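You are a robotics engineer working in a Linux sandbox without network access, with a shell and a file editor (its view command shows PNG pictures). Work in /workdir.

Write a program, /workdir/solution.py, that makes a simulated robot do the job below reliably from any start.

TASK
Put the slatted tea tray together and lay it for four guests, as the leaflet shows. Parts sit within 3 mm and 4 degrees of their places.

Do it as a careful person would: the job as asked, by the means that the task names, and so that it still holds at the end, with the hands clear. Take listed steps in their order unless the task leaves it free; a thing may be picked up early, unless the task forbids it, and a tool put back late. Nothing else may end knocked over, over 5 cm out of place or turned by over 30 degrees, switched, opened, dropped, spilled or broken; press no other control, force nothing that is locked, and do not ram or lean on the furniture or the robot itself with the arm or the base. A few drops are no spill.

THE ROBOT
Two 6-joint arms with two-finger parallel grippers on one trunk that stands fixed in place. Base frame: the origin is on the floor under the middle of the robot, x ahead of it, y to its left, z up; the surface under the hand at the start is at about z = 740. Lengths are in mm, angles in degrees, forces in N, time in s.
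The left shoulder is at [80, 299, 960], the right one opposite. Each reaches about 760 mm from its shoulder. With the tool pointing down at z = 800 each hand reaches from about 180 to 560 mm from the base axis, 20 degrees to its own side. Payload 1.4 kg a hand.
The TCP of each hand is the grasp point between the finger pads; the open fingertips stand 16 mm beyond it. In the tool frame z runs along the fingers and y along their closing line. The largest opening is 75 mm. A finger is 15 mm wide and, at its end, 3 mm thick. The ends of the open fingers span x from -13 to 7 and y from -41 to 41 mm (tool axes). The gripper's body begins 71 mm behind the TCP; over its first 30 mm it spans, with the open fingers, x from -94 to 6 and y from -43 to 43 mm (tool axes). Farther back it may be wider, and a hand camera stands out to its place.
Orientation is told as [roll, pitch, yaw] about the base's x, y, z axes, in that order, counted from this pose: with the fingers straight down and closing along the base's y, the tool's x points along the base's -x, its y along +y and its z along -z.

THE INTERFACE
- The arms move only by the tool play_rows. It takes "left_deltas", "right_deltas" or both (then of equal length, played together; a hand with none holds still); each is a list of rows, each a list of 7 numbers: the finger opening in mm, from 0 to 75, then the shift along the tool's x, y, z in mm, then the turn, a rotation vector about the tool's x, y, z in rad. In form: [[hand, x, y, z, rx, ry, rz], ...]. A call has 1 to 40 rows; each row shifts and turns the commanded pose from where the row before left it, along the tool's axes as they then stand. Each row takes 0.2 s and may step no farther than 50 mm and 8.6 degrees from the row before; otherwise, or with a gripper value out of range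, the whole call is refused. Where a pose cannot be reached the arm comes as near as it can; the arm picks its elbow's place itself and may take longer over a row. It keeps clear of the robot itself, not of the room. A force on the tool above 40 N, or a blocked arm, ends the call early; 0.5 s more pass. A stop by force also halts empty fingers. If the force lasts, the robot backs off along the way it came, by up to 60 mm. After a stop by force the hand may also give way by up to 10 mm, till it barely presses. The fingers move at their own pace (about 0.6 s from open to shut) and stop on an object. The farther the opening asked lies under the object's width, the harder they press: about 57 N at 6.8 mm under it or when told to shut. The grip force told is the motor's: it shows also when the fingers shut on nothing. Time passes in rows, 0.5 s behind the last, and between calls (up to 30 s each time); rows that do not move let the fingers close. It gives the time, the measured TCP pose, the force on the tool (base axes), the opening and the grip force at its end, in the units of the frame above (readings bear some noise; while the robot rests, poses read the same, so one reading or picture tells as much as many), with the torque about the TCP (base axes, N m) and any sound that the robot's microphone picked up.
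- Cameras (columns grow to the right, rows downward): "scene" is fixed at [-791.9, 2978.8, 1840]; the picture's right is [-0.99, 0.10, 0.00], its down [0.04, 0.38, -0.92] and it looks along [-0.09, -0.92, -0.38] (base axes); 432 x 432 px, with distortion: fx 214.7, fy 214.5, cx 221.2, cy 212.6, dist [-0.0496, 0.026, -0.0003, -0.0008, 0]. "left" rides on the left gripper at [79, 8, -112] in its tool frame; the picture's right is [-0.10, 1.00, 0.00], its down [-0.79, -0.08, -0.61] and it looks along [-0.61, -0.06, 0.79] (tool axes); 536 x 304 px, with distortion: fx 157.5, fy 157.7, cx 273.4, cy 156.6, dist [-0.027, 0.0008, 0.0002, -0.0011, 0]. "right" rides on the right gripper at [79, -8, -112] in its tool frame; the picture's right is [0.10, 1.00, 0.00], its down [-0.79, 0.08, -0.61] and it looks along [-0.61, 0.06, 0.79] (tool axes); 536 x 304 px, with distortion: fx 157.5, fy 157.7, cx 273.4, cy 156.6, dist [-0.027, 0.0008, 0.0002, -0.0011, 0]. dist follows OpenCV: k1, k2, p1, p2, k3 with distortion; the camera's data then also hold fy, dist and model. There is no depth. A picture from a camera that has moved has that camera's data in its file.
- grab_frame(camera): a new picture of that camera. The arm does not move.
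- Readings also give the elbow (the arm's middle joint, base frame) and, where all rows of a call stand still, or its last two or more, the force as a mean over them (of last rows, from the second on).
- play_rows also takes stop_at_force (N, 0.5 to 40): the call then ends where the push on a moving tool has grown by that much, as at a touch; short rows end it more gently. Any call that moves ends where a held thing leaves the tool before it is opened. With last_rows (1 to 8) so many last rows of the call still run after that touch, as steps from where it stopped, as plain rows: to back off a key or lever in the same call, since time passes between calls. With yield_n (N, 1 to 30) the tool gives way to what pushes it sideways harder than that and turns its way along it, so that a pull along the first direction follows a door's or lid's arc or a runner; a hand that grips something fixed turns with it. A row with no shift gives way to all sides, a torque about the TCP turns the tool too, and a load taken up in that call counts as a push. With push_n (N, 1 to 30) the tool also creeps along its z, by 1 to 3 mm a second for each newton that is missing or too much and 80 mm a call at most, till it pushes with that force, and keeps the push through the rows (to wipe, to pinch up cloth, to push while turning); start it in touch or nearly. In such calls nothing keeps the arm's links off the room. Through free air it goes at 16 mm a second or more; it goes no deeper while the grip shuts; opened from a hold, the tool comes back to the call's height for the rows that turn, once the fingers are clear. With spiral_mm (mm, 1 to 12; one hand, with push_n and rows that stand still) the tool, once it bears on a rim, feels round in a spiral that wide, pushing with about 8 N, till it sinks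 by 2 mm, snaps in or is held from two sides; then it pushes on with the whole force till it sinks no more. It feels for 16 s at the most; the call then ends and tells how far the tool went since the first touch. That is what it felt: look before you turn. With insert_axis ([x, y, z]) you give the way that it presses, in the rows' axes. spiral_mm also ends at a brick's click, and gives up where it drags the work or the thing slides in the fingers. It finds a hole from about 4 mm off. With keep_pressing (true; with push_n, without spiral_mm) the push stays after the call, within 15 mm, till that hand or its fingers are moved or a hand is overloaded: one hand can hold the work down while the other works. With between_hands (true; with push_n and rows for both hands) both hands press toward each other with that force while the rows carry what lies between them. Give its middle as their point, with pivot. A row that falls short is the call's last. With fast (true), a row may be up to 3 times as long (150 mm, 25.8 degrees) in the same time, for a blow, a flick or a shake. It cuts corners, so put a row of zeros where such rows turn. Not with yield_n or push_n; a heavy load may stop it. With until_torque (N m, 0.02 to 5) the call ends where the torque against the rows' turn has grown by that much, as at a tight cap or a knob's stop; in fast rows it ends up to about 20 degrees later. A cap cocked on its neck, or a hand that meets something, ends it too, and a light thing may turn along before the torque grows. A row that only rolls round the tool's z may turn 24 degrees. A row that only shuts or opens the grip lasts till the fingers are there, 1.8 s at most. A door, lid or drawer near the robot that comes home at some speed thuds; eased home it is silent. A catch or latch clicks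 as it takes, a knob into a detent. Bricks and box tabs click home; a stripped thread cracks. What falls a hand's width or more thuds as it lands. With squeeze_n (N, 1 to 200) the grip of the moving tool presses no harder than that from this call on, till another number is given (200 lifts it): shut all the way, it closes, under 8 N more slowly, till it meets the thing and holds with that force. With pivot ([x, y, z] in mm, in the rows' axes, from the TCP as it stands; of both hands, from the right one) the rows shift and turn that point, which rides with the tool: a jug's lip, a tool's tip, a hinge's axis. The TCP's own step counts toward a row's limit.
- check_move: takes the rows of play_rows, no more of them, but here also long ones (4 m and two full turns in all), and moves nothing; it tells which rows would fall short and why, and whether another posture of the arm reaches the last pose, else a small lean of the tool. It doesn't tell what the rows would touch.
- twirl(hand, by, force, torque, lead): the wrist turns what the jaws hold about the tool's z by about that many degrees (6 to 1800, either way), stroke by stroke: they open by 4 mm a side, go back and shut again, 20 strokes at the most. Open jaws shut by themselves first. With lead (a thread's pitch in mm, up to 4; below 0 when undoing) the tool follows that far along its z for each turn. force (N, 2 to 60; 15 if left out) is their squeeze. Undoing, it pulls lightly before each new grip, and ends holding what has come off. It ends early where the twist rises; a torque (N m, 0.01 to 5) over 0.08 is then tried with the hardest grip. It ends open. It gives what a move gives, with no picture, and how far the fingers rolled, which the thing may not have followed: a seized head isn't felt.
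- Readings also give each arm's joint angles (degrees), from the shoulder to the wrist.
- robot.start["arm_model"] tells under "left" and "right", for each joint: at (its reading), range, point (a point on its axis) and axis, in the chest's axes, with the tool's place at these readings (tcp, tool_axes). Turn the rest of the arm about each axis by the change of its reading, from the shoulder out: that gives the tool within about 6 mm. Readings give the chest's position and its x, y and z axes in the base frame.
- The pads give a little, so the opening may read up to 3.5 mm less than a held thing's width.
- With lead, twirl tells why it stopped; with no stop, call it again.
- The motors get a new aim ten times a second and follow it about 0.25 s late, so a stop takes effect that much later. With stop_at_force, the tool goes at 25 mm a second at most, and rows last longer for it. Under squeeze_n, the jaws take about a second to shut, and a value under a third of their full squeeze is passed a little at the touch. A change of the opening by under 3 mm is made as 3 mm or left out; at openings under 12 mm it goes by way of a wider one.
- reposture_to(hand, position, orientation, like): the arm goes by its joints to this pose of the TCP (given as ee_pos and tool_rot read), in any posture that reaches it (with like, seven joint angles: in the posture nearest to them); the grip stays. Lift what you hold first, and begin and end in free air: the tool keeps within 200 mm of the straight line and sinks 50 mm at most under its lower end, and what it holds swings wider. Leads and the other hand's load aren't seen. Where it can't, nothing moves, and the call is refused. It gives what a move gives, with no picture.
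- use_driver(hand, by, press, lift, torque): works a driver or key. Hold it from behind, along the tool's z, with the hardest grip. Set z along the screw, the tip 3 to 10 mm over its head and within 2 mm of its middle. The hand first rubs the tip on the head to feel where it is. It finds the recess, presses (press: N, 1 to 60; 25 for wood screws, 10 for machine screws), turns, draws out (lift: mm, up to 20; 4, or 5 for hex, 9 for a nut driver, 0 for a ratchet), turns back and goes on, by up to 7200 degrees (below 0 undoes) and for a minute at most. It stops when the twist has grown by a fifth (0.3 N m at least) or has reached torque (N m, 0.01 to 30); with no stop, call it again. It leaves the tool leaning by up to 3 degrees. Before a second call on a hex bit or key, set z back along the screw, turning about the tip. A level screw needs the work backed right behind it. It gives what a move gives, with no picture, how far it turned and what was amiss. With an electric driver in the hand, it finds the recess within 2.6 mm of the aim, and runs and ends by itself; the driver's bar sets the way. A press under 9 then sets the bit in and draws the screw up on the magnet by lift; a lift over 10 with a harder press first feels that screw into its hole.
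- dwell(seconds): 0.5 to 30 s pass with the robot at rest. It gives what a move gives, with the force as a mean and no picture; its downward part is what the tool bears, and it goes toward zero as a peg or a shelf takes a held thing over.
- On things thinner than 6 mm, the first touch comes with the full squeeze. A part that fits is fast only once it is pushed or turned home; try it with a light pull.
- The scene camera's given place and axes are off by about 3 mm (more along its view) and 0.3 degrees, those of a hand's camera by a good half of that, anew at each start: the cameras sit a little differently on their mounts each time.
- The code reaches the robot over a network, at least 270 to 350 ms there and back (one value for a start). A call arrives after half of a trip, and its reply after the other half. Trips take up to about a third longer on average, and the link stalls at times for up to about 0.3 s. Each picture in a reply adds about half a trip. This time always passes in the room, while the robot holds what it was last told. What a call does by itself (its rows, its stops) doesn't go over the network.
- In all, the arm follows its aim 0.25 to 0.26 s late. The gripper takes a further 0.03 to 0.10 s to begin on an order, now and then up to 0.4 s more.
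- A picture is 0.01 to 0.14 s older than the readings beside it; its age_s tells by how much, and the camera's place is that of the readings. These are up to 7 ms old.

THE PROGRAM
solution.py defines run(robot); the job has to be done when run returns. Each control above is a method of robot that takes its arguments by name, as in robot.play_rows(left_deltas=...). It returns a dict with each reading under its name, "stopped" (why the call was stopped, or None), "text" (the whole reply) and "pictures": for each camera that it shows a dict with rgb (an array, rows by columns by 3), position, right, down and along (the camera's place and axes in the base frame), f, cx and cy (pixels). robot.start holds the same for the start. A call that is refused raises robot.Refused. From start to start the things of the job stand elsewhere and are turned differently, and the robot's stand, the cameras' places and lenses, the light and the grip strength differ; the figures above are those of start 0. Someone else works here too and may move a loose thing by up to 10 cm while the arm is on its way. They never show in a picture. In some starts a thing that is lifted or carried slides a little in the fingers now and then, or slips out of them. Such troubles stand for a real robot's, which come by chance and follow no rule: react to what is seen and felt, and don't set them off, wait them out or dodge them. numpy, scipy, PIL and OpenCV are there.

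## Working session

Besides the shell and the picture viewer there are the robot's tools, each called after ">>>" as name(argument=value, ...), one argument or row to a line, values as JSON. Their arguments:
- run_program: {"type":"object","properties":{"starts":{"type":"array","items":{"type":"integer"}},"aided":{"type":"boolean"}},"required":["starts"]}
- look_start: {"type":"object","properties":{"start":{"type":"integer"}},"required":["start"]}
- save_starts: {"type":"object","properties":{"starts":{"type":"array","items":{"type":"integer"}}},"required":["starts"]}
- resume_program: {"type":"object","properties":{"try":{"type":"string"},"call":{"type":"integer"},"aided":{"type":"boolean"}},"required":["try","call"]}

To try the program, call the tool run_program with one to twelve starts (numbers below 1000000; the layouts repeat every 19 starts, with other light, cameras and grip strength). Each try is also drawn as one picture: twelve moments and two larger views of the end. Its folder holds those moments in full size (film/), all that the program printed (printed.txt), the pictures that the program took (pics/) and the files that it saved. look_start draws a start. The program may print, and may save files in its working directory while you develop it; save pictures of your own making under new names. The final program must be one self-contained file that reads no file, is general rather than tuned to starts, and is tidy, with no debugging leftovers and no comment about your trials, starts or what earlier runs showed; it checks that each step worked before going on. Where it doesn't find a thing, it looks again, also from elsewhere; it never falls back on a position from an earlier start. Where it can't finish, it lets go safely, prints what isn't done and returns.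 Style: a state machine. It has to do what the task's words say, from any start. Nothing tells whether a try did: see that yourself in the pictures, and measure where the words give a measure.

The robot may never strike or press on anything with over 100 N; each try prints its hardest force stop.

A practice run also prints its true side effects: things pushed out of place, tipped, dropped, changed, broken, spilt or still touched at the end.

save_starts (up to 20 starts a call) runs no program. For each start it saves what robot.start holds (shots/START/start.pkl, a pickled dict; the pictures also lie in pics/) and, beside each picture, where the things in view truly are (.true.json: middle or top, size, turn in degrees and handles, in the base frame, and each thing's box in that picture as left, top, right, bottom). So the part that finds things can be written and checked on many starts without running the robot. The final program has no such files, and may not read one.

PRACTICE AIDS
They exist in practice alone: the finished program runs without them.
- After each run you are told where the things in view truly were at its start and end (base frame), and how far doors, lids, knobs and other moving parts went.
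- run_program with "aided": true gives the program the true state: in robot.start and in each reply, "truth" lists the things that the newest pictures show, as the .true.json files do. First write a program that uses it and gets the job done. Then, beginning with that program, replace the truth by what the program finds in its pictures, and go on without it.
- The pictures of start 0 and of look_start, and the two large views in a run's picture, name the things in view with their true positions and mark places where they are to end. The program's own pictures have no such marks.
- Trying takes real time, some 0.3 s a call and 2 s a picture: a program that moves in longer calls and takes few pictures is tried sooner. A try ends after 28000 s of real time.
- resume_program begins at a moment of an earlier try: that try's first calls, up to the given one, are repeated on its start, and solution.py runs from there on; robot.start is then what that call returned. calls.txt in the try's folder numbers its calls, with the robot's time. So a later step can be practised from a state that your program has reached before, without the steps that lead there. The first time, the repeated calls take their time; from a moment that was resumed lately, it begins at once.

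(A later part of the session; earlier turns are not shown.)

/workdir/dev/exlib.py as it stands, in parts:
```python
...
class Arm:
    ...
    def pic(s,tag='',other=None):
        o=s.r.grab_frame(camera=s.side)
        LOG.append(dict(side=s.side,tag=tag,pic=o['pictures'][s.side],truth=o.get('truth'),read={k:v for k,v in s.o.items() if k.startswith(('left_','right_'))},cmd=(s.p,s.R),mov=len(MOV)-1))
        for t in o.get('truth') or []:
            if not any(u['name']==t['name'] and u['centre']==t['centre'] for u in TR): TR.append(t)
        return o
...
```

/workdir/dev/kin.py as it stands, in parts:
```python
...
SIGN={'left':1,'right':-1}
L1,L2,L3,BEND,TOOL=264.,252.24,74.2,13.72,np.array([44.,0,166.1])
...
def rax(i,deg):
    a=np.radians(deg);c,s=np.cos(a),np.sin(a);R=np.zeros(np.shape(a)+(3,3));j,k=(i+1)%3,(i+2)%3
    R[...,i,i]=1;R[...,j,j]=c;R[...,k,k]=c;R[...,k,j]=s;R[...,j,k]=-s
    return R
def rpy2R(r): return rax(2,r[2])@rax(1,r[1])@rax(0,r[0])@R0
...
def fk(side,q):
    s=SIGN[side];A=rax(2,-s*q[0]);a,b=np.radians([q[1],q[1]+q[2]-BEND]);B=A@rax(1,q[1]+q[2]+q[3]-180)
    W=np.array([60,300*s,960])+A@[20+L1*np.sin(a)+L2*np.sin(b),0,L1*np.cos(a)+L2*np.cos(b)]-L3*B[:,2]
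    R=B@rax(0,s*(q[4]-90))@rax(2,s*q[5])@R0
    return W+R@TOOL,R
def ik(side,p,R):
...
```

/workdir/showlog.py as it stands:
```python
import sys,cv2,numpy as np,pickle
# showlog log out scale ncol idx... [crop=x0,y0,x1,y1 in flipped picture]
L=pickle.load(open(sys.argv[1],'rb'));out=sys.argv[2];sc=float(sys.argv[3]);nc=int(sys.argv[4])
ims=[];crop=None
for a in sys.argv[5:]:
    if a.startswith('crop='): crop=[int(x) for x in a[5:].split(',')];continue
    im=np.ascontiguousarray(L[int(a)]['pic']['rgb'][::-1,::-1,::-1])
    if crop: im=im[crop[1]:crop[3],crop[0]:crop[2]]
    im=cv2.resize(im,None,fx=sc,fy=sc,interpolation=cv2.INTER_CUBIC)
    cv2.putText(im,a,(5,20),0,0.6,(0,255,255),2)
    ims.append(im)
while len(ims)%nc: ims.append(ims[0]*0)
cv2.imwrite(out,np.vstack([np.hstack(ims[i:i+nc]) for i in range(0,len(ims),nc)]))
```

>>> run_program(
  starts=[17],
  aided=true,
)

```text
start 17: the program ran to its end; ended at 143 s after 99 calls; force stops 0; side effects: none; picture: runs/006_start17/film.png
truly, at the start (base frame, mm): drip pan middle [328.0, 581.0, 752.0], turned -3.0 degrees; slat middle [216.0, 45.0, 746.0], turned 3.0 degrees; slat middle [289.0, 88.0, 746.0], turned 178.0 degrees; slat middle [360.0, 77.0, 746.0], turned -3.0 degrees; slat middle [415.0, 99.0, 746.0], turned 0.0 degrees; slat middle [470.0, 87.0, 746.0], turned 5.0 degrees; slat middle [692.0, 61.0, 746.0], turned -153.0 degrees; clay teapot middle [436.0, 765.0, 768.0], turned -37.0 degrees; clay teapot lid middle [299.0, 806.0, 754.0], turned -168.0 degrees; tea pitcher middle [511.0, -106.0, 773.0], turned -67.0 degrees; tea sieve middle [292.0, -172.0, 753.0], turned -107.0 degrees; tasting cup middle [521.0, 572.0, 756.0], turned 141.0 degrees; tasting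 cup middle [530.0, 467.0, 756.0], turned 114.0 degrees; tasting cup middle [453.0, 448.0, 756.0], turned -110.0 degrees; tasting cup middle [470.0, 284.0, 756.0], turned -88.0 degrees; tea tray frame middle [320.0, 350.0, 764.0], turned -90.0 degrees
truly, at the end (base frame, mm): drip pan middle [328.0, 581.0, 752.0], turned -3.0 degrees; slat middle [289.0, 88.0, 746.0], turned 178.0 degrees; slat middle [360.0, 77.0, 746.0], turned -3.0 degrees; slat middle [415.0, 99.0, 746.0], turned 0.0 degrees; slat middle [470.0, 87.0, 746.0], turned 5.0 degrees; slat middle [692.0, 61.0, 746.0], turned -153.0 degrees; clay teapot middle [436.0, 765.0, 768.0], turned -37.0 degrees; tea pitcher middle [511.0, -106.0, 773.0], turned -67.0 degrees; tea sieve middle [292.0, -172.0, 753.0], turned -107.0 degrees; tasting cup middle [521.0, 572.0, 756.0], turned 141.0 degrees; tasting cup middle [530.0, 467.0, 756.0], turned 114.0 degrees; tasting cup middle [453.0, 448.0, 756.0], turned -110.0 degrees; tasting cup middle [470.0, 284.0, 756.0], turned -88.0 degrees; tea tray frame middle [320.0, 350.0, 764.0], turned -90.0 degrees; leaflet middle [708.0, 382.0, 873.0], turned -94.0 degrees
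8.9, -397.6, 901.3]
right_tool_rot: [0.1, -0.3, -0.1]
right_force: [-6.8, 2.3, -2.5]
right_torque: [-0.02, -0.04, -0.01]
right_grip_width: 0.0
right_grasp_force: 44.9
right_joint angles: [-14.4, 28.7, 0.0, 86.4, 64.6, 89.8, -14.3]
right_elbow: [202.0, -335.9, 1192.1]
chest position: [-0.1, 0.1, 959.9]
chest axes: [[1.0, 0.0, 0.0], [0.0, 1.0, 0.0], [0.0, 0.0, 1.0]]
800 [401.7, -57.3, 806.3] [0.8, -0.2, 0.2] [2.0, 0.9, 1.3]
780 [402.0, -57.1, 787.6] [0.9, -0.4, 0.2] [0.2, 0.5, 1.7]
770 [401.5, -57.0, 776.7] [0.8, -0.3, 0.2] [2.0, 0.4, 0.5]
765 [401.6, -57.2, 772.7] [0.8, -0.3, 0.2] [1.4, -0.2, 1.5]
760 [401.6, -57.5, 767.1] [0.7, -0.2, 0.2] [0.6, 0.6, 0.9]
756 [401.8, -57.1, 763.5] [0.8, -0.3, 0.2] [0.3, 0.4, 1.1]
752 [401.4, -57.6, 759.3] [0.7, -0.2, 0.1] [0.5, -0.8, 2.0]
748 [401.5, -57.4, 757.4] [0.7, -0.2, 0.2] [-0.5, -0.2, 3.0]
744 [401.4, -57.2, 757.2] [0.7, -0.2, 0.2] [-0.1, -1.0, 3.7]
740 [401.4, -57.3, 757.0] [0.7, -0.2, 0.2] [-1.5, -0.7, 6.7]
735 [401.5, -57.4, 757.0] [0.7, -0.2, 0.1] [-2.2, -1.3, 7.7]
730 [401.4, -57.2, 756.9] [0.7, -0.2, 0.1] [-3.6, -2.1, 11.4]
740 [401.4, -57.2, 757.2] [0.7, -0.2, 0.2] [-1.2, 0.6, 6.3]
750 [401.2, -57.1, 757.5] [0.7, -0.2, 0.2] [0.3, 0.1, 3.4]
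760 [399.7, -58.0, 758.3] [0.5, 0.2, 0.2] [1.5, 0.4, 0.1]
770 [395.5, -61.1, 761.2] [-0.1, 1.2, 0.2] [0.7, 0.1, -2.1]
780 [395.8, -60.8, 771.9] [-0.1, 1.1, 0.2] [-0.4, -0.7, -0.5]
time: 137.6
left_ee_pos: [299.7, 300.0, 999.5]
left_tool_rot: [0.1, -49.4, 0.1]
left_force: [-0.2, 0.5, 0.2]
left_torque: [0.01, -0.02, 0.01]
left_grip_width: 0.0
left_grasp_force: 41.1
left_joint angles: [0.3, -44.0, 0.0, 138.8, 35.8, 90.5, 0.3]
left_elbow: [-103.0, 300.8, 1150.1]
right_ee_pos: [401.3, -56.7, 758.1]
right_tool_rot: [0.9, -0.2, 0.2]
right_force: [0.5, 0.4, -0.4]
right_torque: [-0.04, -0.02, -0.03]
right_grip_width: 20.1
right_grasp_force: 0.0
right_joint angles: [32.0, 53.1, 0.0, 79.0, 47.2, 89.4, 31.9]
right_elbow: [256.1, -177.1, 1117.9]
right joints allow a turn about the tool's z of: [80.0, -150.0]
chest position: [-0.1, 0.1, 959.9]
chest axes: [[1.0, 0.0, 0.0], [0.0, 1.0, 0.0], [0.0, 0.0, 1.0]]
stopped in row 8 (right hand): the force on the tool changed by as much as was asked; the commanded pose now lies on the row's line, as far along as the tool got
[401.3, -56.7, 758.1] [0.9, -0.2, 0.2] [0.4, 0.7, -0.4]
[401.3, -56.7, 758.1] [0.9, -0.2, 0.2] [0.7, -0.2, 0.6]
[401.3, -56.7, 758.1] [0.9, -0.2, 0.2] [0.5, 0.2, -0.2]
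[397.5, -59.0, 790.2] [0.4, 0.6, 0.3] [-1.4, -0.3, -2.7]
```

```bash
cd /workdir; grep -v -E "^left_(tool|force|torque|gr|joint|elbow|ee)|chest|elbow|torque" runs/006_start17/printed.txt;  python3 showlog.py runs/006_start17/log.pkl v/a.png 2.2 3 crop=130,90,400,304 0 2 4 6 8 10 12 14 16
```

```text
every row is in reach
left hand would fall short: row 1 (row 1: joint 4 at its end (1 is at the shoulder); short by 461.0 mm and 0.0 degrees; no clear posture reaches the last pose from here)
75 74.5
65 64.6
55 54.7
45 44.5
35 34.6
25 24.7
15 14.4
5 5.3
0 0.0
time: 102.8
right_ee_pos: [398.9, -397.6, 901.3]
right_tool_rot: [0.1, -0.3, -0.1]
right_force: [-6.8, 2.3, -2.5]
right_grip_width: 0.0
right_grasp_force: 44.9
right_joint angles: [-14.4, 28.7, 0.0, 86.4, 64.6, 89.8, -14.3]
800 [401.7, -57.3, 806.3] [0.8, -0.2, 0.2] [2.0, 0.9, 1.3]
780 [402.0, -57.1, 787.6] [0.9, -0.4, 0.2] [0.2, 0.5, 1.7]
770 [401.5, -57.0, 776.7] [0.8, -0.3, 0.2] [2.0, 0.4, 0.5]
765 [401.6, -57.2, 772.7] [0.8, -0.3, 0.2] [1.4, -0.2, 1.5]
760 [401.6, -57.5, 767.1] [0.7, -0.2, 0.2] [0.6, 0.6, 0.9]
756 [401.8, -57.1, 763.5] [0.8, -0.3, 0.2] [0.3, 0.4, 1.1]
752 [401.4, -57.6, 759.3] [0.7, -0.2, 0.1] [0.5, -0.8, 2.0]
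748 [401.5, -57.4, 757.4] [0.7, -0.2, 0.2] [-0.5, -0.2, 3.0]
744 [401.4, -57.2, 757.2] [0.7, -0.2, 0.2] [-0.1, -1.0, 3.7]
740 [401.4, -57.3, 757.0] [0.7, -0.2, 0.2] [-1.5, -0.7, 6.7]
735 [401.5, -57.4, 757.0] [0.7, -0.2, 0.1] [-2.2, -1.3, 7.7]
730 [401.4, -57.2, 756.9] [0.7, -0.2, 0.1] [-3.6, -2.1, 11.4]
740 [401.4, -57.2, 757.2] [0.7, -0.2, 0.2] [-1.2, 0.6, 6.3]
750 [401.2, -57.1, 757.5] [0.7, -0.2, 0.2] [0.3, 0.1, 3.4]
760 [399.7, -58.0, 758.3] [0.5, 0.2, 0.2] [1.5, 0.4, 0.1]
770 [395.5, -61.1, 761.2] [-0.1, 1.2, 0.2] [0.7, 0.1, -2.1]
780 [395.8, -60.8, 771.9] [-0.1, 1.1, 0.2] [-0.4, -0.7, -0.5]
time: 137.6
right_ee_pos: [401.3, -56.7, 758.1]
right_tool_rot: [0.9, -0.2, 0.2]
right_force: [0.5, 0.4, -0.4]
right_grip_width: 20.1
right_grasp_force: 0.0
right_joint angles: [32.0, 53.1, 0.0, 79.0, 47.2, 89.4, 31.9]
right joints allow a turn about the tool's z of: [80.0, -150.0]
stopped in row 8 (right hand): the force on the tool changed by as much as was asked; the commanded pose now lies on the row's line, as far along as the tool got
[401.3, -56.7, 758.1] [0.9, -0.2, 0.2] [0.4, 0.7, -0.4]
[401.3, -56.7, 758.1] [0.9, -0.2, 0.2] [0.7, -0.2, 0.6]
[401.3, -56.7, 758.1] [0.9, -0.2, 0.2] [0.5, 0.2, -0.2]
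[397.5, -59.0, 790.2] [0.4, 0.6, 0.3] [-1.4, -0.3, -2.7]
```

View /workdir/v/a.png

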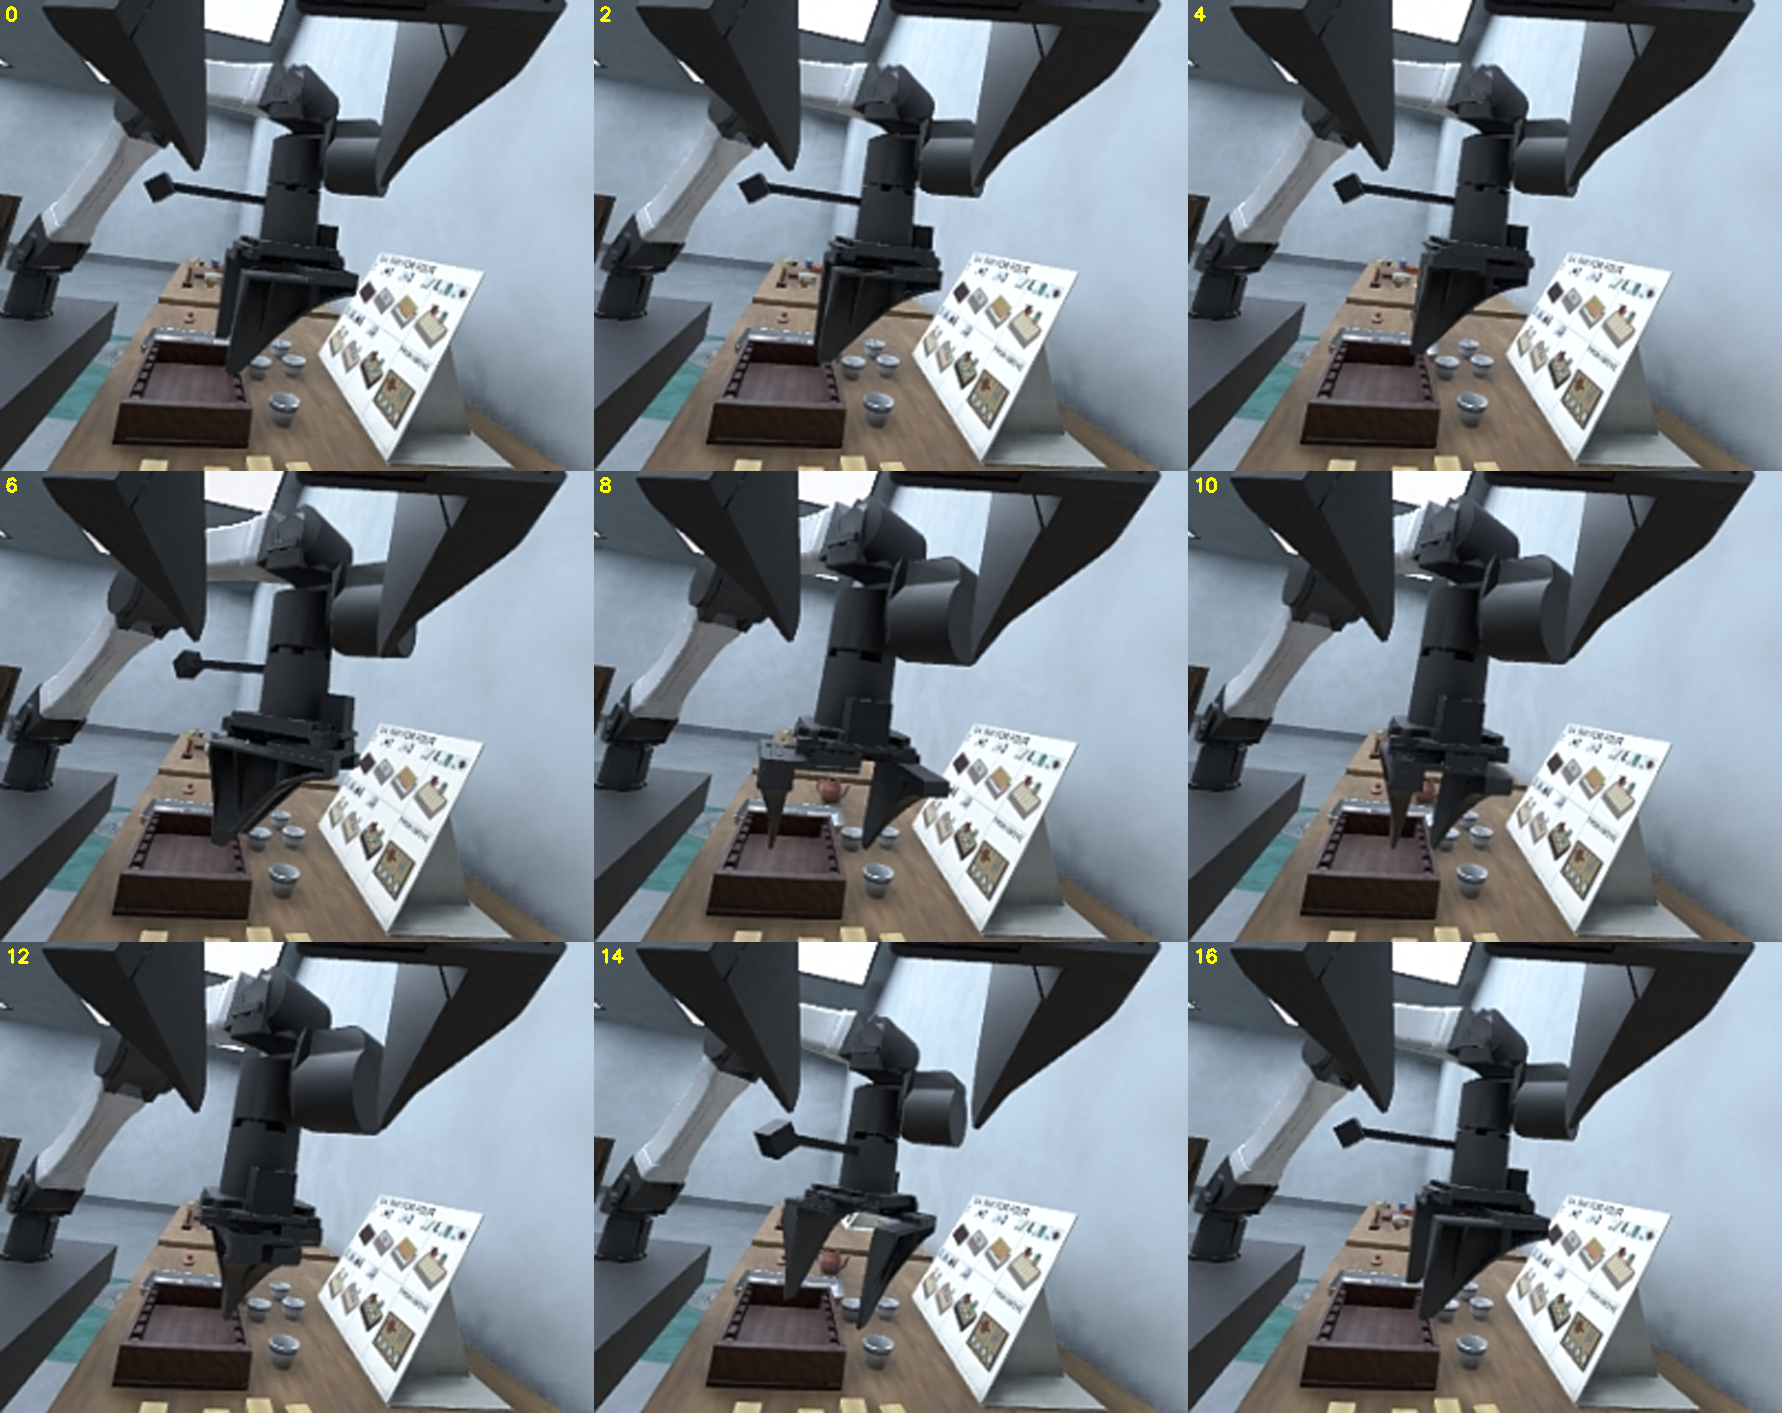

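```bash
cd /workdir
cat > dev/selfv.py <<'E'
import sys;sys.path.insert(0,'dev')
from kin import *
import cv2
L=pickle.load(open('runs/006_start17/log.pkl','rb'))
S=[l for l in L if l['tag']=='self2'];ims=[]
for l in [S[0],S[4],S[8],S[9]]:
    im=l['pic']['rgb'][90:304,140:410,::-1].astype(float);im=(255*(im/255)**.55).astype(np.uint8)
    im=cv2.resize(im,None,fx=3.3,fy=3.3,interpolation=cv2.INTER_CUBIC)
    for u in range(140,410,20): x=int((u-140+.5)*3.3);cv2.line(im,(x,0),(x,8),(0,0,255));cv2.putText(im,str(u),(x-12,20),0,.4,(0,0,255))
    for v in range(100,304,20): y=int((v-90+.5)*3.3);cv2.line(im,(0,y),(8,y),(0,0,255));cv2.putText(im,str(v),(10,y+4),0,.4,(0,0,255))
    ims.append(im)
    s=l['side'];R=rpy2R(l['read'][s+'_tool_rot']);p=l['pic'];print(s,l['read'][s+'_grip_width'],(R.T@(p['position']-l['read'][s+'_ee_pos'])).round(2),(R.T@np.c_[p['right'],p['down'],p['along']]).round(4).tolist())
cv2.imwrite('v/a.png',np.vstack([np.hstack(ims[:2]),np.hstack(ims[2:])]))
E
python3 dev/selfv.py
```

```text
left 74.5 [  79.63    8.76 -112.68] [[-0.0977, -0.7861, -0.6103], [0.9952, -0.0773, -0.0598], [-0.0002, -0.6132, 0.79]]
left 34.6 [  79.69    8.41 -112.91] [[-0.0971, -0.7868, -0.6095], [0.9953, -0.0771, -0.059], [-0.0007, -0.6123, 0.7906]]
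left 0.0 [  79.69    8.6  -112.78] [[-0.0974, -0.7868, -0.6096], [0.9953, -0.0776, -0.0588], [-0.001, -0.6123, 0.7907]]
right 74.9 [  80.48   -7.61 -111.71] [[0.097, -0.7866, -0.6098], [0.9952, 0.0767, 0.0592], [0.0003, -0.6127, 0.7904]]
```

View /workdir/v/a.png

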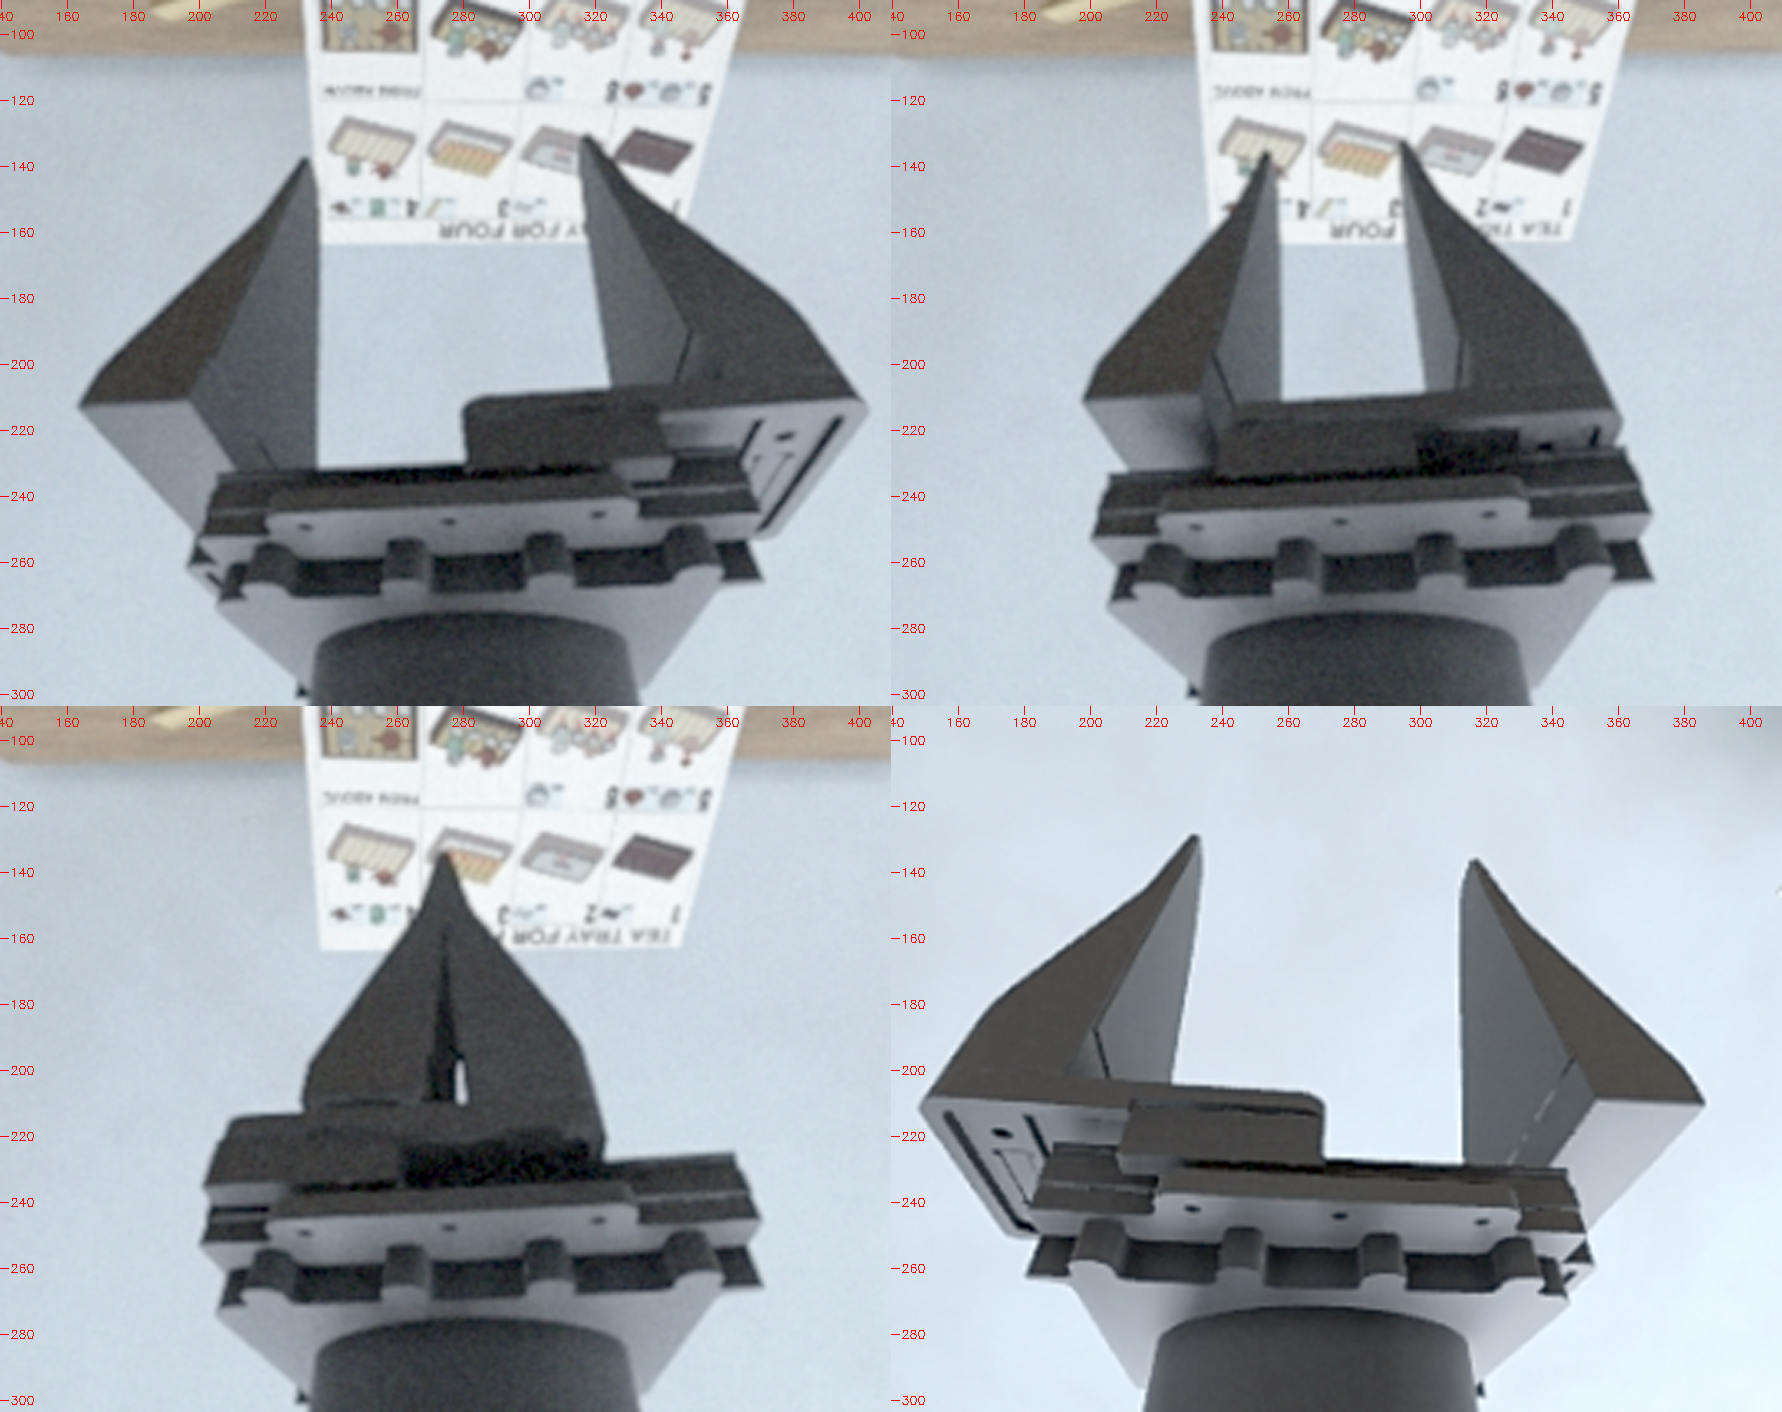

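```bash
cd /workdir; cat > dev/vis0.py <<'E'
import sys;sys.path.insert(0,'/workdir/dev')
from kin import *
import cv2
np.set_printoptions(linewidth=200,suppress=True,precision=2)
def rotv(v): return Rot.from_rotvec(v).as_matrix()
class View:
    def __init__(s,pic,side,opening=75):
        s.p=pic;s.side=side;s.img=pic['rgb'].astype(np.float32);s.img*=110/s.img[:200].mean()
        s.R=Rot.from_matrix(np.c_[pic['right'],pic['down'],pic['along']]).as_matrix();s.c=np.array(pic['position'],float)
        s.sm=cv2.GaussianBlur(s.img,(0,0),.6)
        m=np.zeros((304,536),np.uint8);k=(75-opening)/40
        for poly in ([(232+21*k,134),(160+36*k,212),(197,256),(240+21*k,256),(239+21*k,140)],[(317-23*k,127),(312-23*k,134),(322-23*k,256),(378,256),(406-42*k,212),(382-36*k,178)],[(277-38*k,207),(350,203),(375,268),(336,304),(226,304),(193,262),(203,229),(277-38*k,226)]):
            q=np.array(poly,float)
            if side=='right': q[:,0]=548.5-q[:,0];q[:,1]-=1
            cv2.fillPoly(m,[q.round().astype(np.int32)],1)
        s.mask=cv2.dilate(m,np.ones((7,7)))
    def projc(s,Q):
        p=s.p;z=np.maximum(Q[...,2],1e-3);x=Q[...,0]/z;y=Q[...,1]/z;r2=np.minimum(x*x+y*y,8);k1,k2,p1,p2,_=p['dist'];k=1+k1*r2+k2*r2*r2
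        return np.stack([p['f']*(x*k+2*p1*x*y+p2*(r2+2*x*x))+p['cx'],p['fy']*(y*k+p1*(r2+2*y*y)+2*p2*x*y)+p['cy']],-1)
    def proj(s,P): return s.projc((P-s.c)@s.R)
    def ray(s,uv):
        p=s.p;K=np.array([[p['f'],0,p['cx']],[0,p['fy'],p['cy']],[0,0,1]])
        q=cv2.undistortPoints(np.array(uv,float).reshape(-1,1,2),K,p['dist'])[:,0];return np.c_[q,np.ones(len(q))]@s.R.T
    def onz(s,uv,z):
        d=s.ray(uv);return s.c+d*((z-s.c[2])/d[:,2])[:,None]
    def free(s,P):
        uv=s.proj(P);ok=((P-s.c)@s.R[:,2]>20)&(uv[:,0]>3)&(uv[:,0]<532)&(uv[:,1]>3)&(uv[:,1]<300)
        i=np.clip(uv.round(),0,[535,303]).astype(int);return ok&(s.mask[i[:,1],i[:,0]]==0)
    def normals(s,E):
        uv=s.proj(E['P']);t=s.proj(E['P']+.1*E['T'])-uv;o=s.proj(E['P']+.1*E['O'])-uv
        n=np.c_[t[:,1],-t[:,0]];n/=np.linalg.norm(n,axis=1)[:,None]+1e-12;n*=np.where((n*o).sum(1)<0,-1,1)[:,None];return uv,n
    def measure(s,E,rng,thr=2.5):
        uv,n=s.normals(E);d=np.arange(-rng-1,rng+1.01,.5);t=np.c_[n[:,1],-n[:,0]]
        pr=0
        for k in(-1,0,1):
            g=(uv[:,None]+d[None,:,None]*n[:,None]+k*t[:,None]).astype(np.float32);pr=pr+cv2.remap(s.sm,g[...,0],g[...,1],cv2.INTER_CUBIC,borderMode=cv2.BORDER_REPLICATE)/3
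        gr=pr[:,:-2]-pr[:,2:];W=E['W'];r=np.where(W.any(1)[:,None],(gr*W[:,None]).sum(2),np.linalg.norm(gr,axis=2)*.6)
        m=r[:,1:-1];pk=(m>=r[:,:-2])&(m>r[:,2:]);dd=d[2:-2]
        k=np.argmax(np.where(pk,m,0)*np.exp(-.5*(dd/rng/.8)**2),1);i=np.arange(len(k));a,b,c=r[i,k],r[i,k+1],r[i,k+2]
        off=dd[k]+.25*(a-c)/np.minimum(a-2*b+c,-1e-6)
        return uv,n,off,np.where(pk[i,k]&(b>thr),b,0)
def cat(Es): return {k:np.concatenate([e[k] for e in Es]) for k in Es[0]}
def sel(E,m): return {k:v[m] for k,v in E.items()}
def seg(a,b,o,w,step=4,trim=2.5,g=0):
    a,b=np.array(a,float),np.array(b,float);l=np.linalg.norm(b-a);n=max(1,int(round((l-2*trim)/step))+1);t=np.linspace(trim,l-trim,n)/l if n>1 else np.array([.5])
    return dict(P=a+t[:,None]*(b-a),T=np.tile((b-a)/l,(n,1)),O=np.tile(np.array(o,float),(n,1)),W=np.tile(np.array(w,float),(n,1)),g=np.full(n,g))
def rect(x,y,z,w,step=4,trim=2.5,g=0):
    return cat([seg([-x,s*y,z],[x,s*y,z],[0,s,0],w,step,trim,g) for s in(1,-1)]+[seg([s*x,-y,z],[s*x,y,z],[s,0,0],w,step,trim,g+1) for s in(1,-1)])
def ring(r,z,w,n=40,g=0):
    a=np.linspace(0,2*np.pi,n,endpoint=False);O=np.c_[np.cos(a),np.sin(a),0*a]
    return dict(P=O*r+[0,0,z],T=np.c_[-O[:,1],O[:,0],0*a],O=O,W=np.tile(np.array(w,float),(n,1)),g=np.full(n,g))
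def place(E,pos,R): return dict(E,P=E['P']@R.T+pos,T=E['T']@R.T,O=E['O']@R.T)
def tpose(t): return np.array([t['centre'][0],t['centre'][1],740.]),rax(2,t['yaw'])
def blocked(c,P,t,grow=0):
    pos,R=tpose(t);o=(c-pos)@R;d=(P-c)@R;h=np.array(t['size'])/2+grow;d=np.where(np.abs(d)<1e-9,1e-9,d)
    a=(np.array([-h[0],-h[1],0])-o)/d;b=(np.array([h[0],h[1],2*h[2]])-o)/d
    t0=np.minimum(a,b).max(1);t1=np.maximum(a,b).min(1);return (t0<t1)&(t0<.995)&(t1>0)
WS,WF,WC=(.4,.7,-.7),(-.3,-.9,.7),(-.6,0,.9)
def model(t,v):
    n=t['name'];pos,R=tpose(t);c=(v.c-pos)@R
    if n=='slat': return place(rect(15,79,12,WS),pos,R)
    if n=='tea tray frame':
        E=rect(136,88,48,WF);E=sel(E,((c-E['P'])*E['O']).sum(1)<0);return place(E,pos,R)
    if n=='drip pan':
        E=rect(117,67,14,WC,trim=14);E=sel(E,((c-E['P'])*E['O']).sum(1)<0);return None
    if n=='tasting cup':
        E=ring(23.7,31,WC,24);E=sel(E,((c-E['P'])*E['O']).sum(1)<.2*c[2]);return place(E,pos,R)
def scene(T,v,mod=model):
    Es=[]
    for i,t in enumerate(T):
        E=mod(t,v)
        if E is None: continue
        E['obj']=np.full(len(E['P']),i);ok=v.free(E['P'])&(np.linalg.norm(E['P']-v.c,axis=1)<650)
        for j,u in enumerate(T):
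            if j!=i and u['name']!='leaflet': ok&=~blocked(v.c,E['P'],u,1)
        Es.append(sel(E,ok))
    return cat(Es)
def coarse(v,E,piv,lim=7):
    uv,n=v.normals(E);best=[]
    sm=cv2.GaussianBlur(v.img,(0,0),1.8);gx=cv2.Sobel(sm,-1,1,0)/8;gy=cv2.Sobel(sm,-1,0,1)/8
    k=np.arange(0,len(uv),max(1,len(uv)//200));P=E['P'][k];n=n[k];W=E['W'][k]
    g=np.radians(np.arange(-lim,lim+.01,1.));G=np.stack(np.meshgrid(g,g,g),-1).reshape(-1,3);Rs=rotv(G)
    Q=np.einsum('nj,mjk->mnk',P-piv,Rs@v.R)+(piv-v.c)@v.R;u=v.projc(Q).astype(np.float32)
    r=-((cv2.remap(gx,u[...,0],u[...,1],1)*W).sum(2)*n[:,0]+(cv2.remap(gy,u[...,0],u[...,1],1)*W).sum(2)*n[:,1])
    b=np.clip(r,-2,6).sum(1).argmax();v.R=Rs[b]@v.R;v.c=piv+Rs[b]@(v.c-piv)
def jac(v,P,n):
    uv=v.proj(P);G=np.stack([((v.proj(P+.01*e)-uv)*n).sum(1)/.01 for e in np.eye(3)],1);return G
def refine(v,T,piv,mod=model,sched=(6,5,4,3,3,2,2,1.5,1.5)):
    for rng in sched:
        E=scene(T,v,mod)
        if len(E['P'])<20: return None
        uv,n,off,st=v.measure(E,rng);G=jac(v,E['P'],n);J=-np.c_[G,np.cross(E['P']-piv,G)/100]
        x=np.zeros(6)
        for k in range(3):
            r=off-J@x;w=(st>0)/(1+(r/(rng/4))**2)**1.5;H=J.T@(J*w[:,None])+np.eye(6)*.02;x=np.linalg.solve(H,J.T@(w*off))
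        D=rotv(x[3:]/100);v.R=D@v.R;v.c=piv+D@(v.c-piv)+x[:3]
    r=off-J@x;inl=(st>0)&(np.abs(r)<.8)
    return dict(n=len(r),inl=inl.mean(),rms=r[inl].std(),H=H,E=E,off=r,st=st)
def draw(v,E,sc=3,col=(0,255,0),im=None):
    if im is None: im=cv2.resize(np.clip(v.img[:,:,::-1],0,255).astype(np.uint8),None,fx=sc,fy=sc,interpolation=cv2.INTER_CUBIC)
    for u in v.proj(E['P']): cv2.circle(im,tuple(((u+.5)*sc*8-4).astype(int)),6,col,-1,cv2.LINE_AA,3)
    return im
E
cat > dev/poses.py <<'E'
from vis0 import *
for run in sys.argv[1:]:
    L=pickle.load(open(f'runs/{run}/log.pkl','rb'));out=[]
    for i,l in enumerate(L):
        if l['tag'] in('grip','self','self2','leaf'): continue
        s=l['side'];v=View(l['pic'],s,l['read'][s+'_grip_width']);p=np.array(l['read'][s+'_ee_pos']);R0_,c0=v.R.copy(),v.c.copy()
        E=scene(l['truth'],v)
        if len(E['P'])<60: continue
        coarse(v,E,p);o=refine(v,l['truth'],p)
        if not o: continue
        D=v.R@R0_.T;dp=v.c+D@(p-c0)-p;sd=np.sqrt(np.diag(np.linalg.inv(o['H'])))
        out.append(dict(i=i,R=v.R,c=v.c,dp=dp,dr=Rot.from_matrix(D).as_rotvec(),H=o['H'],inl=o['inl'],n=o['n']))
        if run=='005_start17' and i%2==0: print(i,s[0],l['tag'][:8],o['n'],round(o['inl'],2),round(o['rms'],2),dp,np.degrees(out[-1]['dr']),sd.max().round(1),l['read'][s+'_joint angles'])
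    pickle.dump(out,open(f'runs/{run}/poses.pkl','wb'))
E
time python3 dev/poses.py 005_start17 005_start11 005_start6 004_start12
```

```text
0 l home 533 0.88 0.23 [ 4.11 -2.23  1.2 ] [0.44 0.65 5.58] 1.2 [-40.3, 5.9, 0.0, 97.1, 76.1, 90.2, -20.8]
4 l rand 399 0.87 0.27 [ 0.75 -1.01 -2.3 ] [-2.47  0.12  5.3 ] 0.6 [-7.1, 18.1, 0.0, 100.9, 34.6, 91.2, -25.1]
6 l rand 242 0.72 0.26 [5.74 0.36 1.22] [-2.07  1.41  5.12] 1.2 [5.0, 10.1, 0.0, 113.5, 22.9, 86.2, 58.8]
8 l rand 398 0.95 0.27 [ 2.5   0.53 -0.31] [-1.39  0.96  5.48] 0.7 [25.4, 12.2, 0.0, 101.6, 40.7, 89.4, 14.3]
10 l rand 271 0.55 0.33 [ -0.13 -16.12   0.81] [ 3.05 -0.38  6.88] 1.6 [-13.8, 24.1, 0.0, 81.3, 73.7, 90.2, 39.5]
12 l rand 82 0.66 0.3 [ 9.87 -0.75  1.9 ] [-1.93 -0.13  4.86] 3.7 [-48.8, -1.1, 0.0, 110.7, 39.9, 90.4, -3.8]
28 l tasting  266 0.66 0.25 [ 5.4  -0.14 -2.1 ] [0.26 0.93 5.63] 1.1 [-20.7, 46.2, 0.0, 57.1, 76.2, 90.2, -0.2]
30 l tasting  160 0.68 0.19 [ 4.18 -1.79 -0.54] [-2.43 -0.57  5.13] 0.7 [-20.7, 23.0, 0.0, 124.0, -1.3, 90.2, -0.3]
32 l tasting  82 0.77 0.23 [ 5.74  6.51 -3.97] [2.32 2.48 2.61] 1.0 [-26.2, 41.8, 0.0, 86.6, 52.1, 90.2, 83.4]
34 l tasting  125 0.47 0.36 [ 1.98 -1.44 -6.26] [-0.33 -5.79  5.22] 1.1 [-20.8, 56.8, 0.0, 58.3, 64.3, 90.1, 0.6]
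36 l tasting  332 0.71 0.32 [-5.31 -1.57  0.5 ] [1.18 1.49 5.96] 0.6 [-14.8, 41.8, 0.0, 86.7, 52.3, 90.1, -83.5]
38 r rand 580 0.89 0.25 [-2.02  6.84  4.31] [ 0.49 -1.3   0.05] 0.6 [48.7, 32.8, 0.0, 73.7, 42.2, 92.5, -41.9]
40 r rand 466 0.95 0.28 [-0.64  6.13  2.5 ] [ 0.29 -1.46  0.21] 0.8 [47.6, 46.8, 0.0, 40.7, 72.5, 89.0, 49.2]
42 r rand 497 0.98 0.21 [-3.24  8.93 -1.42] [ 0.76 -1.36  0.05] 0.7 [62.6, 46.0, 0.0, 61.1, 66.6, 90.4, -10.2]
44 r rand 546 0.95 0.23 [-2.2   7.63 -0.36] [ 0.65 -1.27  0.08] 0.6 [63.6, 46.4, 0.0, 54.5, 62.2, 89.4, 17.4]
46 r rand 479 0.82 0.31 [ 1.67 -0.58  4.14] [ 1.85 -0.92 -0.14] 1.2 [52.9, 31.7, 0.0, 68.3, 54.9, 88.2, 42.1]
48 r rand 579 0.78 0.26 [-5.13  4.42  2.61] [ 1.91 -0.75  0.08] 0.6 [55.5, 38.5, 0.0, 67.9, 46.8, 91.8, -65.0]
50 r tea pitc 340 0.96 0.27 [0.62 4.1  3.13] [ 0.52 -2.08  0.12] 1.1 [23.4, 49.0, 0.0, 45.4, 70.2, 90.5, -0.5]
52 r tea pitc 372 0.85 0.31 [0.15 3.47 7.01] [ 0.09 -1.94  0.17] 0.7 [23.3, 32.1, 0.0, 101.8, 12.5, 90.2, 0.1]
54 r tea pitc 216 1.0 0.09 [-1.82  3.94  1.29] [ 0.84 -1.72 -0.31] 1.0 [28.2, 58.0, 0.0, 50.8, 72.0, 89.8, -84.3]
56 r tea pitc 313 0.89 0.32 [1.03 4.33 2.59] [ 0.25 -1.92  0.14] 0.5 [23.5, 64.6, 0.0, 37.5, 66.6, 89.7, -0.4]
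58 r tea pitc 72 1.0 0.05 [ 0.11  1.97 -1.05] [-0.04 -2.31 -0.42] 6.3 [18.3, 57.8, 0.0, 51.3, 71.8, 90.1, 84.7]
60 r tea siev 228 0.94 0.15 [ 3.86 -0.59 -4.57] [ 2.85 -1.59  0.01] 1.7 [28.6, 11.3, 0.0, 110.3, 59.0, 89.7, -0.1]
62 r tea siev 343 0.94 0.22 [2.32 1.34 6.55] [ 1.15 -1.78  0.34] 1.1 [28.7, -5.9, 0.0, 155.1, 0.9, 89.7, 0.3]
64 r tea siev 255 0.89 0.22 [-2.53  5.29  2.26] [ 0.99 -1.89 -0.35] 1.1 [37.4, 16.3, 0.0, 126.3, 42.3, 89.1, -80.8]
66 r tea siev 310 0.71 0.35 [ 3.08  2.94 -0.76] [ 2.13 -4.2   0.93] 1.2 [29.1, 28.5, 0.0, 110.3, 45.7, 89.5, -0.2]
real	0m31.974s
user	0m31.255s
sys	0m1.821s
```

```bash
cd /workdir; cat > dev/flex.py <<'E'
from vis0 import *
def jacq(side,q):
    p,R=fk(side,q);J=[]
    for i in range(6):
        p2,R2=fk(side,q+np.eye(6)[i]*1e-3);J.append(np.r_[(p2-p),Rot.from_matrix(R2@R.T).as_rotvec()*100]/1e-3)
    return np.array(J).T,p,R
def torques(side,q):
    def U(q):
        p,R=fk(side,q);a,b=np.radians([q[1],q[1]+q[2]-BEND]);ze=L1*np.cos(a);z5=ze+L2*np.cos(b);W=p-R@TOOL
        return 1.2*ze/2+1.0*(ze+z5)/2+.4*z5+.4*(W[2]-960)+.7*((W+R@[0,0,60])[2]-960)
    return np.array([-(U(q+np.eye(6)[i]*.01)-U(q))/np.radians(.01) for i in range(6)])*9.81e-3
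def feats(side,q,sg,which):
    J,p,R=jacq(side,q);F=[];Z=np.zeros((3,3))
    if 'q' in which: F.append(J)
    if 'r' in which: F.append(np.r_[Z,R*1.745])
    if 't' in which: F.append(np.r_[R,Z])
    if 'g' in which: F.append((J*torques(side,q))[:,1:4]/3)
    if 'b' in which: F.append(J*sg*.3)
    if 's' in which: F.append(J*(q-[0,30,80,50,90,0])/100)
    if 'w' in which: g=R.T@[0,0,-1];F.append(np.c_[np.r_[0,0,0,R[:,0]*g[1]],np.r_[0,0,0,R[:,1]*g[0]]]*1.745)
    return np.hstack(F)
def load(run,side):
    L=pickle.load(open(f'runs/{run}/log.pkl','rb'));P=pickle.load(open(f'runs/{run}/poses.pkl','rb'));D=[]
    for o in P:
        l=L[o['i']]
        if l['side']!=side or o['inl']<.7 or o['n']<150: continue
        q=ik(side,np.array(l['read'][side+'_ee_pos']),rpy2R(l['read'][side+'_tool_rot']))[0];e=q-ik(side,*l['cmd'])[0]
        D.append((q,e,np.r_[o['dp'],o['dr']*100],o['H'],o['i']))
    em=np.median([d[1] for d in D],0);return [(d[0],np.clip(-(d[1]-em)/.3,-1,1),*d[2:]) for d in D]
def fit(side,D,which):
    F=[feats(side,d[0],d[1],which) for d in D];Ws=[np.linalg.inv(np.linalg.inv(d[3])+np.diag([.5,.5,.5,.3,.3,.3])**2) for d in D];w=np.ones(len(D))
    for k in range(8):
        A=sum(a*f.T@W@f for a,f,W in zip(w,F,Ws))+np.eye(F[0].shape[1])/9;x=np.linalg.solve(A,sum(a*f.T@W@d[2] for a,f,W,d in zip(w,F,Ws,D)))
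        r=np.array([d[2]-f@x for f,d in zip(F,D)]);c=np.array([a@W@a for a,W in zip(r,Ws)]);w=1/(1+c/10)
    return x,r,c
if __name__=='__main__':
  for run in sys.argv[1:]:
    for side in SIGN:
        try: D=load(run,side)
        except Exception: continue
        if len(D)<8: continue
        print(run,side,len(D))
        for which in ['q','rt','qrt','qrtg','qrtgb','qrtgs','qrtgw']:
            x,r,c=fit(side,D,which);print('  ',which,np.median(c).round(1),(1.48*np.median(np.abs(r),0))*[1,1,1,.573,.573,.573],x if which in('qrtg',) else '')
E
python3 dev/flex.py 005_start17 005_start11 005_start6 004_start12
```

```text
005_start17 left 13
   q 14.9 [1.99 2.07 1.76 0.47 0.39 0.17] 
   rt 34.2 [2.19 1.4  1.58 0.63 0.39 0.21] 
   qrt 21.1 [0.9  2.29 1.88 0.41 0.27 0.22] 
   qrtg 18.8 [0.7  1.89 1.83 0.29 0.35 0.21] [ 0.13  0.56 -0.7   0.98  1.07  3.5   0.28 -0.3  -2.29 -2.72 -1.57  1.88  0.01 -0.19  1.93]
   qrtgb 10.9 [1.66 1.52 0.81 0.35 0.24 0.2 ] 
   qrtgs 13.0 [1.35 1.13 1.62 0.22 0.24 0.17] 
   qrtgw 16.9 [0.64 1.81 1.64 0.35 0.2  0.2 ] 
005_start17 right 26
   q 33.7 [2.24 2.78 1.99 0.79 0.47 0.25] 
   rt 70.5 [2.   3.71 1.32 1.04 0.42 0.53] 
   qrt 24.8 [1.54 2.68 1.52 0.6  0.26 0.33] 
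   qrtg 13.8 [1.61 2.69 1.86 0.62 0.37 0.3 ] [ 0.51 -1.39  0.06 -1.73  0.23  0.23  0.23 -0.51  0.05 -1.21  0.24 -1.6   0.18  0.75 -1.16]
   qrtgb 16.2 [1.28 3.25 1.79 0.61 0.32 0.25] 
   qrtgs 14.0 [1.61 2.18 1.52 0.54 0.23 0.29] 
   qrtgw 15.1 [1.88 2.48 1.72 0.57 0.33 0.26] 
005_start11 left 12
   q 22.8 [3.45 2.05 1.79 0.41 0.64 0.25] 
   rt 107.8 [4.73 5.   2.53 0.53 0.84 0.39] 
   qrt 11.2 [2.67 1.84 3.64 0.41 0.24 0.36] 
   qrtg 10.6 [1.66 1.55 2.93 0.32 0.21 0.31] [-0.77  1.07 -2.64  2.28 -0.68  0.49  0.44 -0.55 -1.65 -2.1   1.51 -1.12 -0.12  0.76  0.9 ]
   qrtgb 3.9 [1.23 1.53 2.4  0.31 0.24 0.15] 
   qrtgs 7.6 [1.75 1.74 2.98 0.36 0.31 0.13] 
   qrtgw 9.8 [1.83 1.86 3.26 0.21 0.35 0.33] 
005_start11 right 24
   q 58.0 [1.95 4.31 0.98 1.07 0.37 0.28] 
   rt 99.6 [1.99 5.16 2.15 1.05 0.74 0.27] 
   qrt 43.4 [1.91 3.07 0.93 0.61 0.44 0.26] 
   qrtg 37.7 [1.72 3.1  1.03 0.59 0.53 0.28] [ 0.01  0.4  -1.67  1.23 -0.38  1.15  0.2  -0.68  1.59 -4.31 -0.57  1.5   0.01  0.63  3.16]
   qrtgb 20.0 [1.39 1.65 1.06 0.57 0.49 0.23] 
   qrtgs 26.3 [1.2  1.45 1.52 0.67 0.55 0.51] 
   qrtgw 36.2 [1.76 3.16 1.06 0.72 0.5  0.29] 
005_start6 left 16
   q 15.6 [1.2  1.5  2.33 0.23 0.35 0.19] 
   rt 10.5 [0.98 1.22 1.42 0.31 0.27 0.18] 
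   qrt 9.5 [0.86 1.32 1.05 0.19 0.23 0.16] 
   qrtg 8.4 [0.9  1.11 0.41 0.25 0.24 0.15] [-0.21 -1.15  0.32 -0.73 -0.45 -0.    0.08 -0.55 -0.05 -0.8   0.07 -2.41  0.24  0.22  0.69]
   qrtgb 3.8 [0.61 1.08 0.45 0.2  0.2  0.15] 
   qrtgs 5.2 [0.77 0.89 0.46 0.21 0.18 0.1 ] 
   qrtgw 6.4 [0.79 1.29 0.31 0.2  0.23 0.15] 
005_start6 right 32
   q 83.9 [3.31 3.68 3.82 0.37 0.87 0.3 ] 
   rt 121.7 [2.59 3.18 2.36 1.93 0.96 0.38] 
   qrt 35.0 [2.61 3.   2.4  0.55 0.61 0.21] 
   qrtg 16.5 [2.02 3.08 0.74 0.45 0.53 0.27] [ 1.16 -4.77  2.94 -3.43  1.57  2.25  0.03 -0.46  1.03  4.93  1.59 -1.24  0.6   0.27  0.29]
   qrtgb 15.9 [1.8  3.32 0.88 0.4  0.53 0.2 ] 
   qrtgs 14.2 [1.81 2.09 1.17 0.45 0.33 0.31] 
   qrtgw 17.4 [2.05 2.96 0.79 0.45 0.51 0.27] 
004_start12 left 16
   q 19.7 [1.23 1.85 2.35 0.15 0.31 0.18] 
   rt 14.2 [0.41 1.67 0.53 0.67 0.21 0.19] 
   qrt 5.9 [0.71 1.8  0.8  0.24 0.13 0.2 ] 
   qrtg 5.8 [0.45 1.68 0.58 0.13 0.22 0.21] [-0.41 -3.77  2.39 -2.16 -0.8   0.27  0.07 -0.57 -1.46  0.26  1.55  0.74  0.67 -0.3  -0.7 ]
   qrtgb 4.6 [0.52 1.07 0.55 0.27 0.2  0.11] 
   qrtgs 5.1 [0.6  1.3  0.64 0.15 0.2  0.22] 
   qrtgw 5.7 [0.45 1.69 0.58 0.13 0.21 0.21] 
numpy/_core/fromnumeric.py:3860: RuntimeWarning: Mean of empty slice.
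  return _methods._mean(a, axis=axis, dtype=dtype,
numpy/_core/_methods.py:144: RuntimeWarning: invalid value encountered in scalar divide
  ret = ret.dtype.type(ret / rcount)
```

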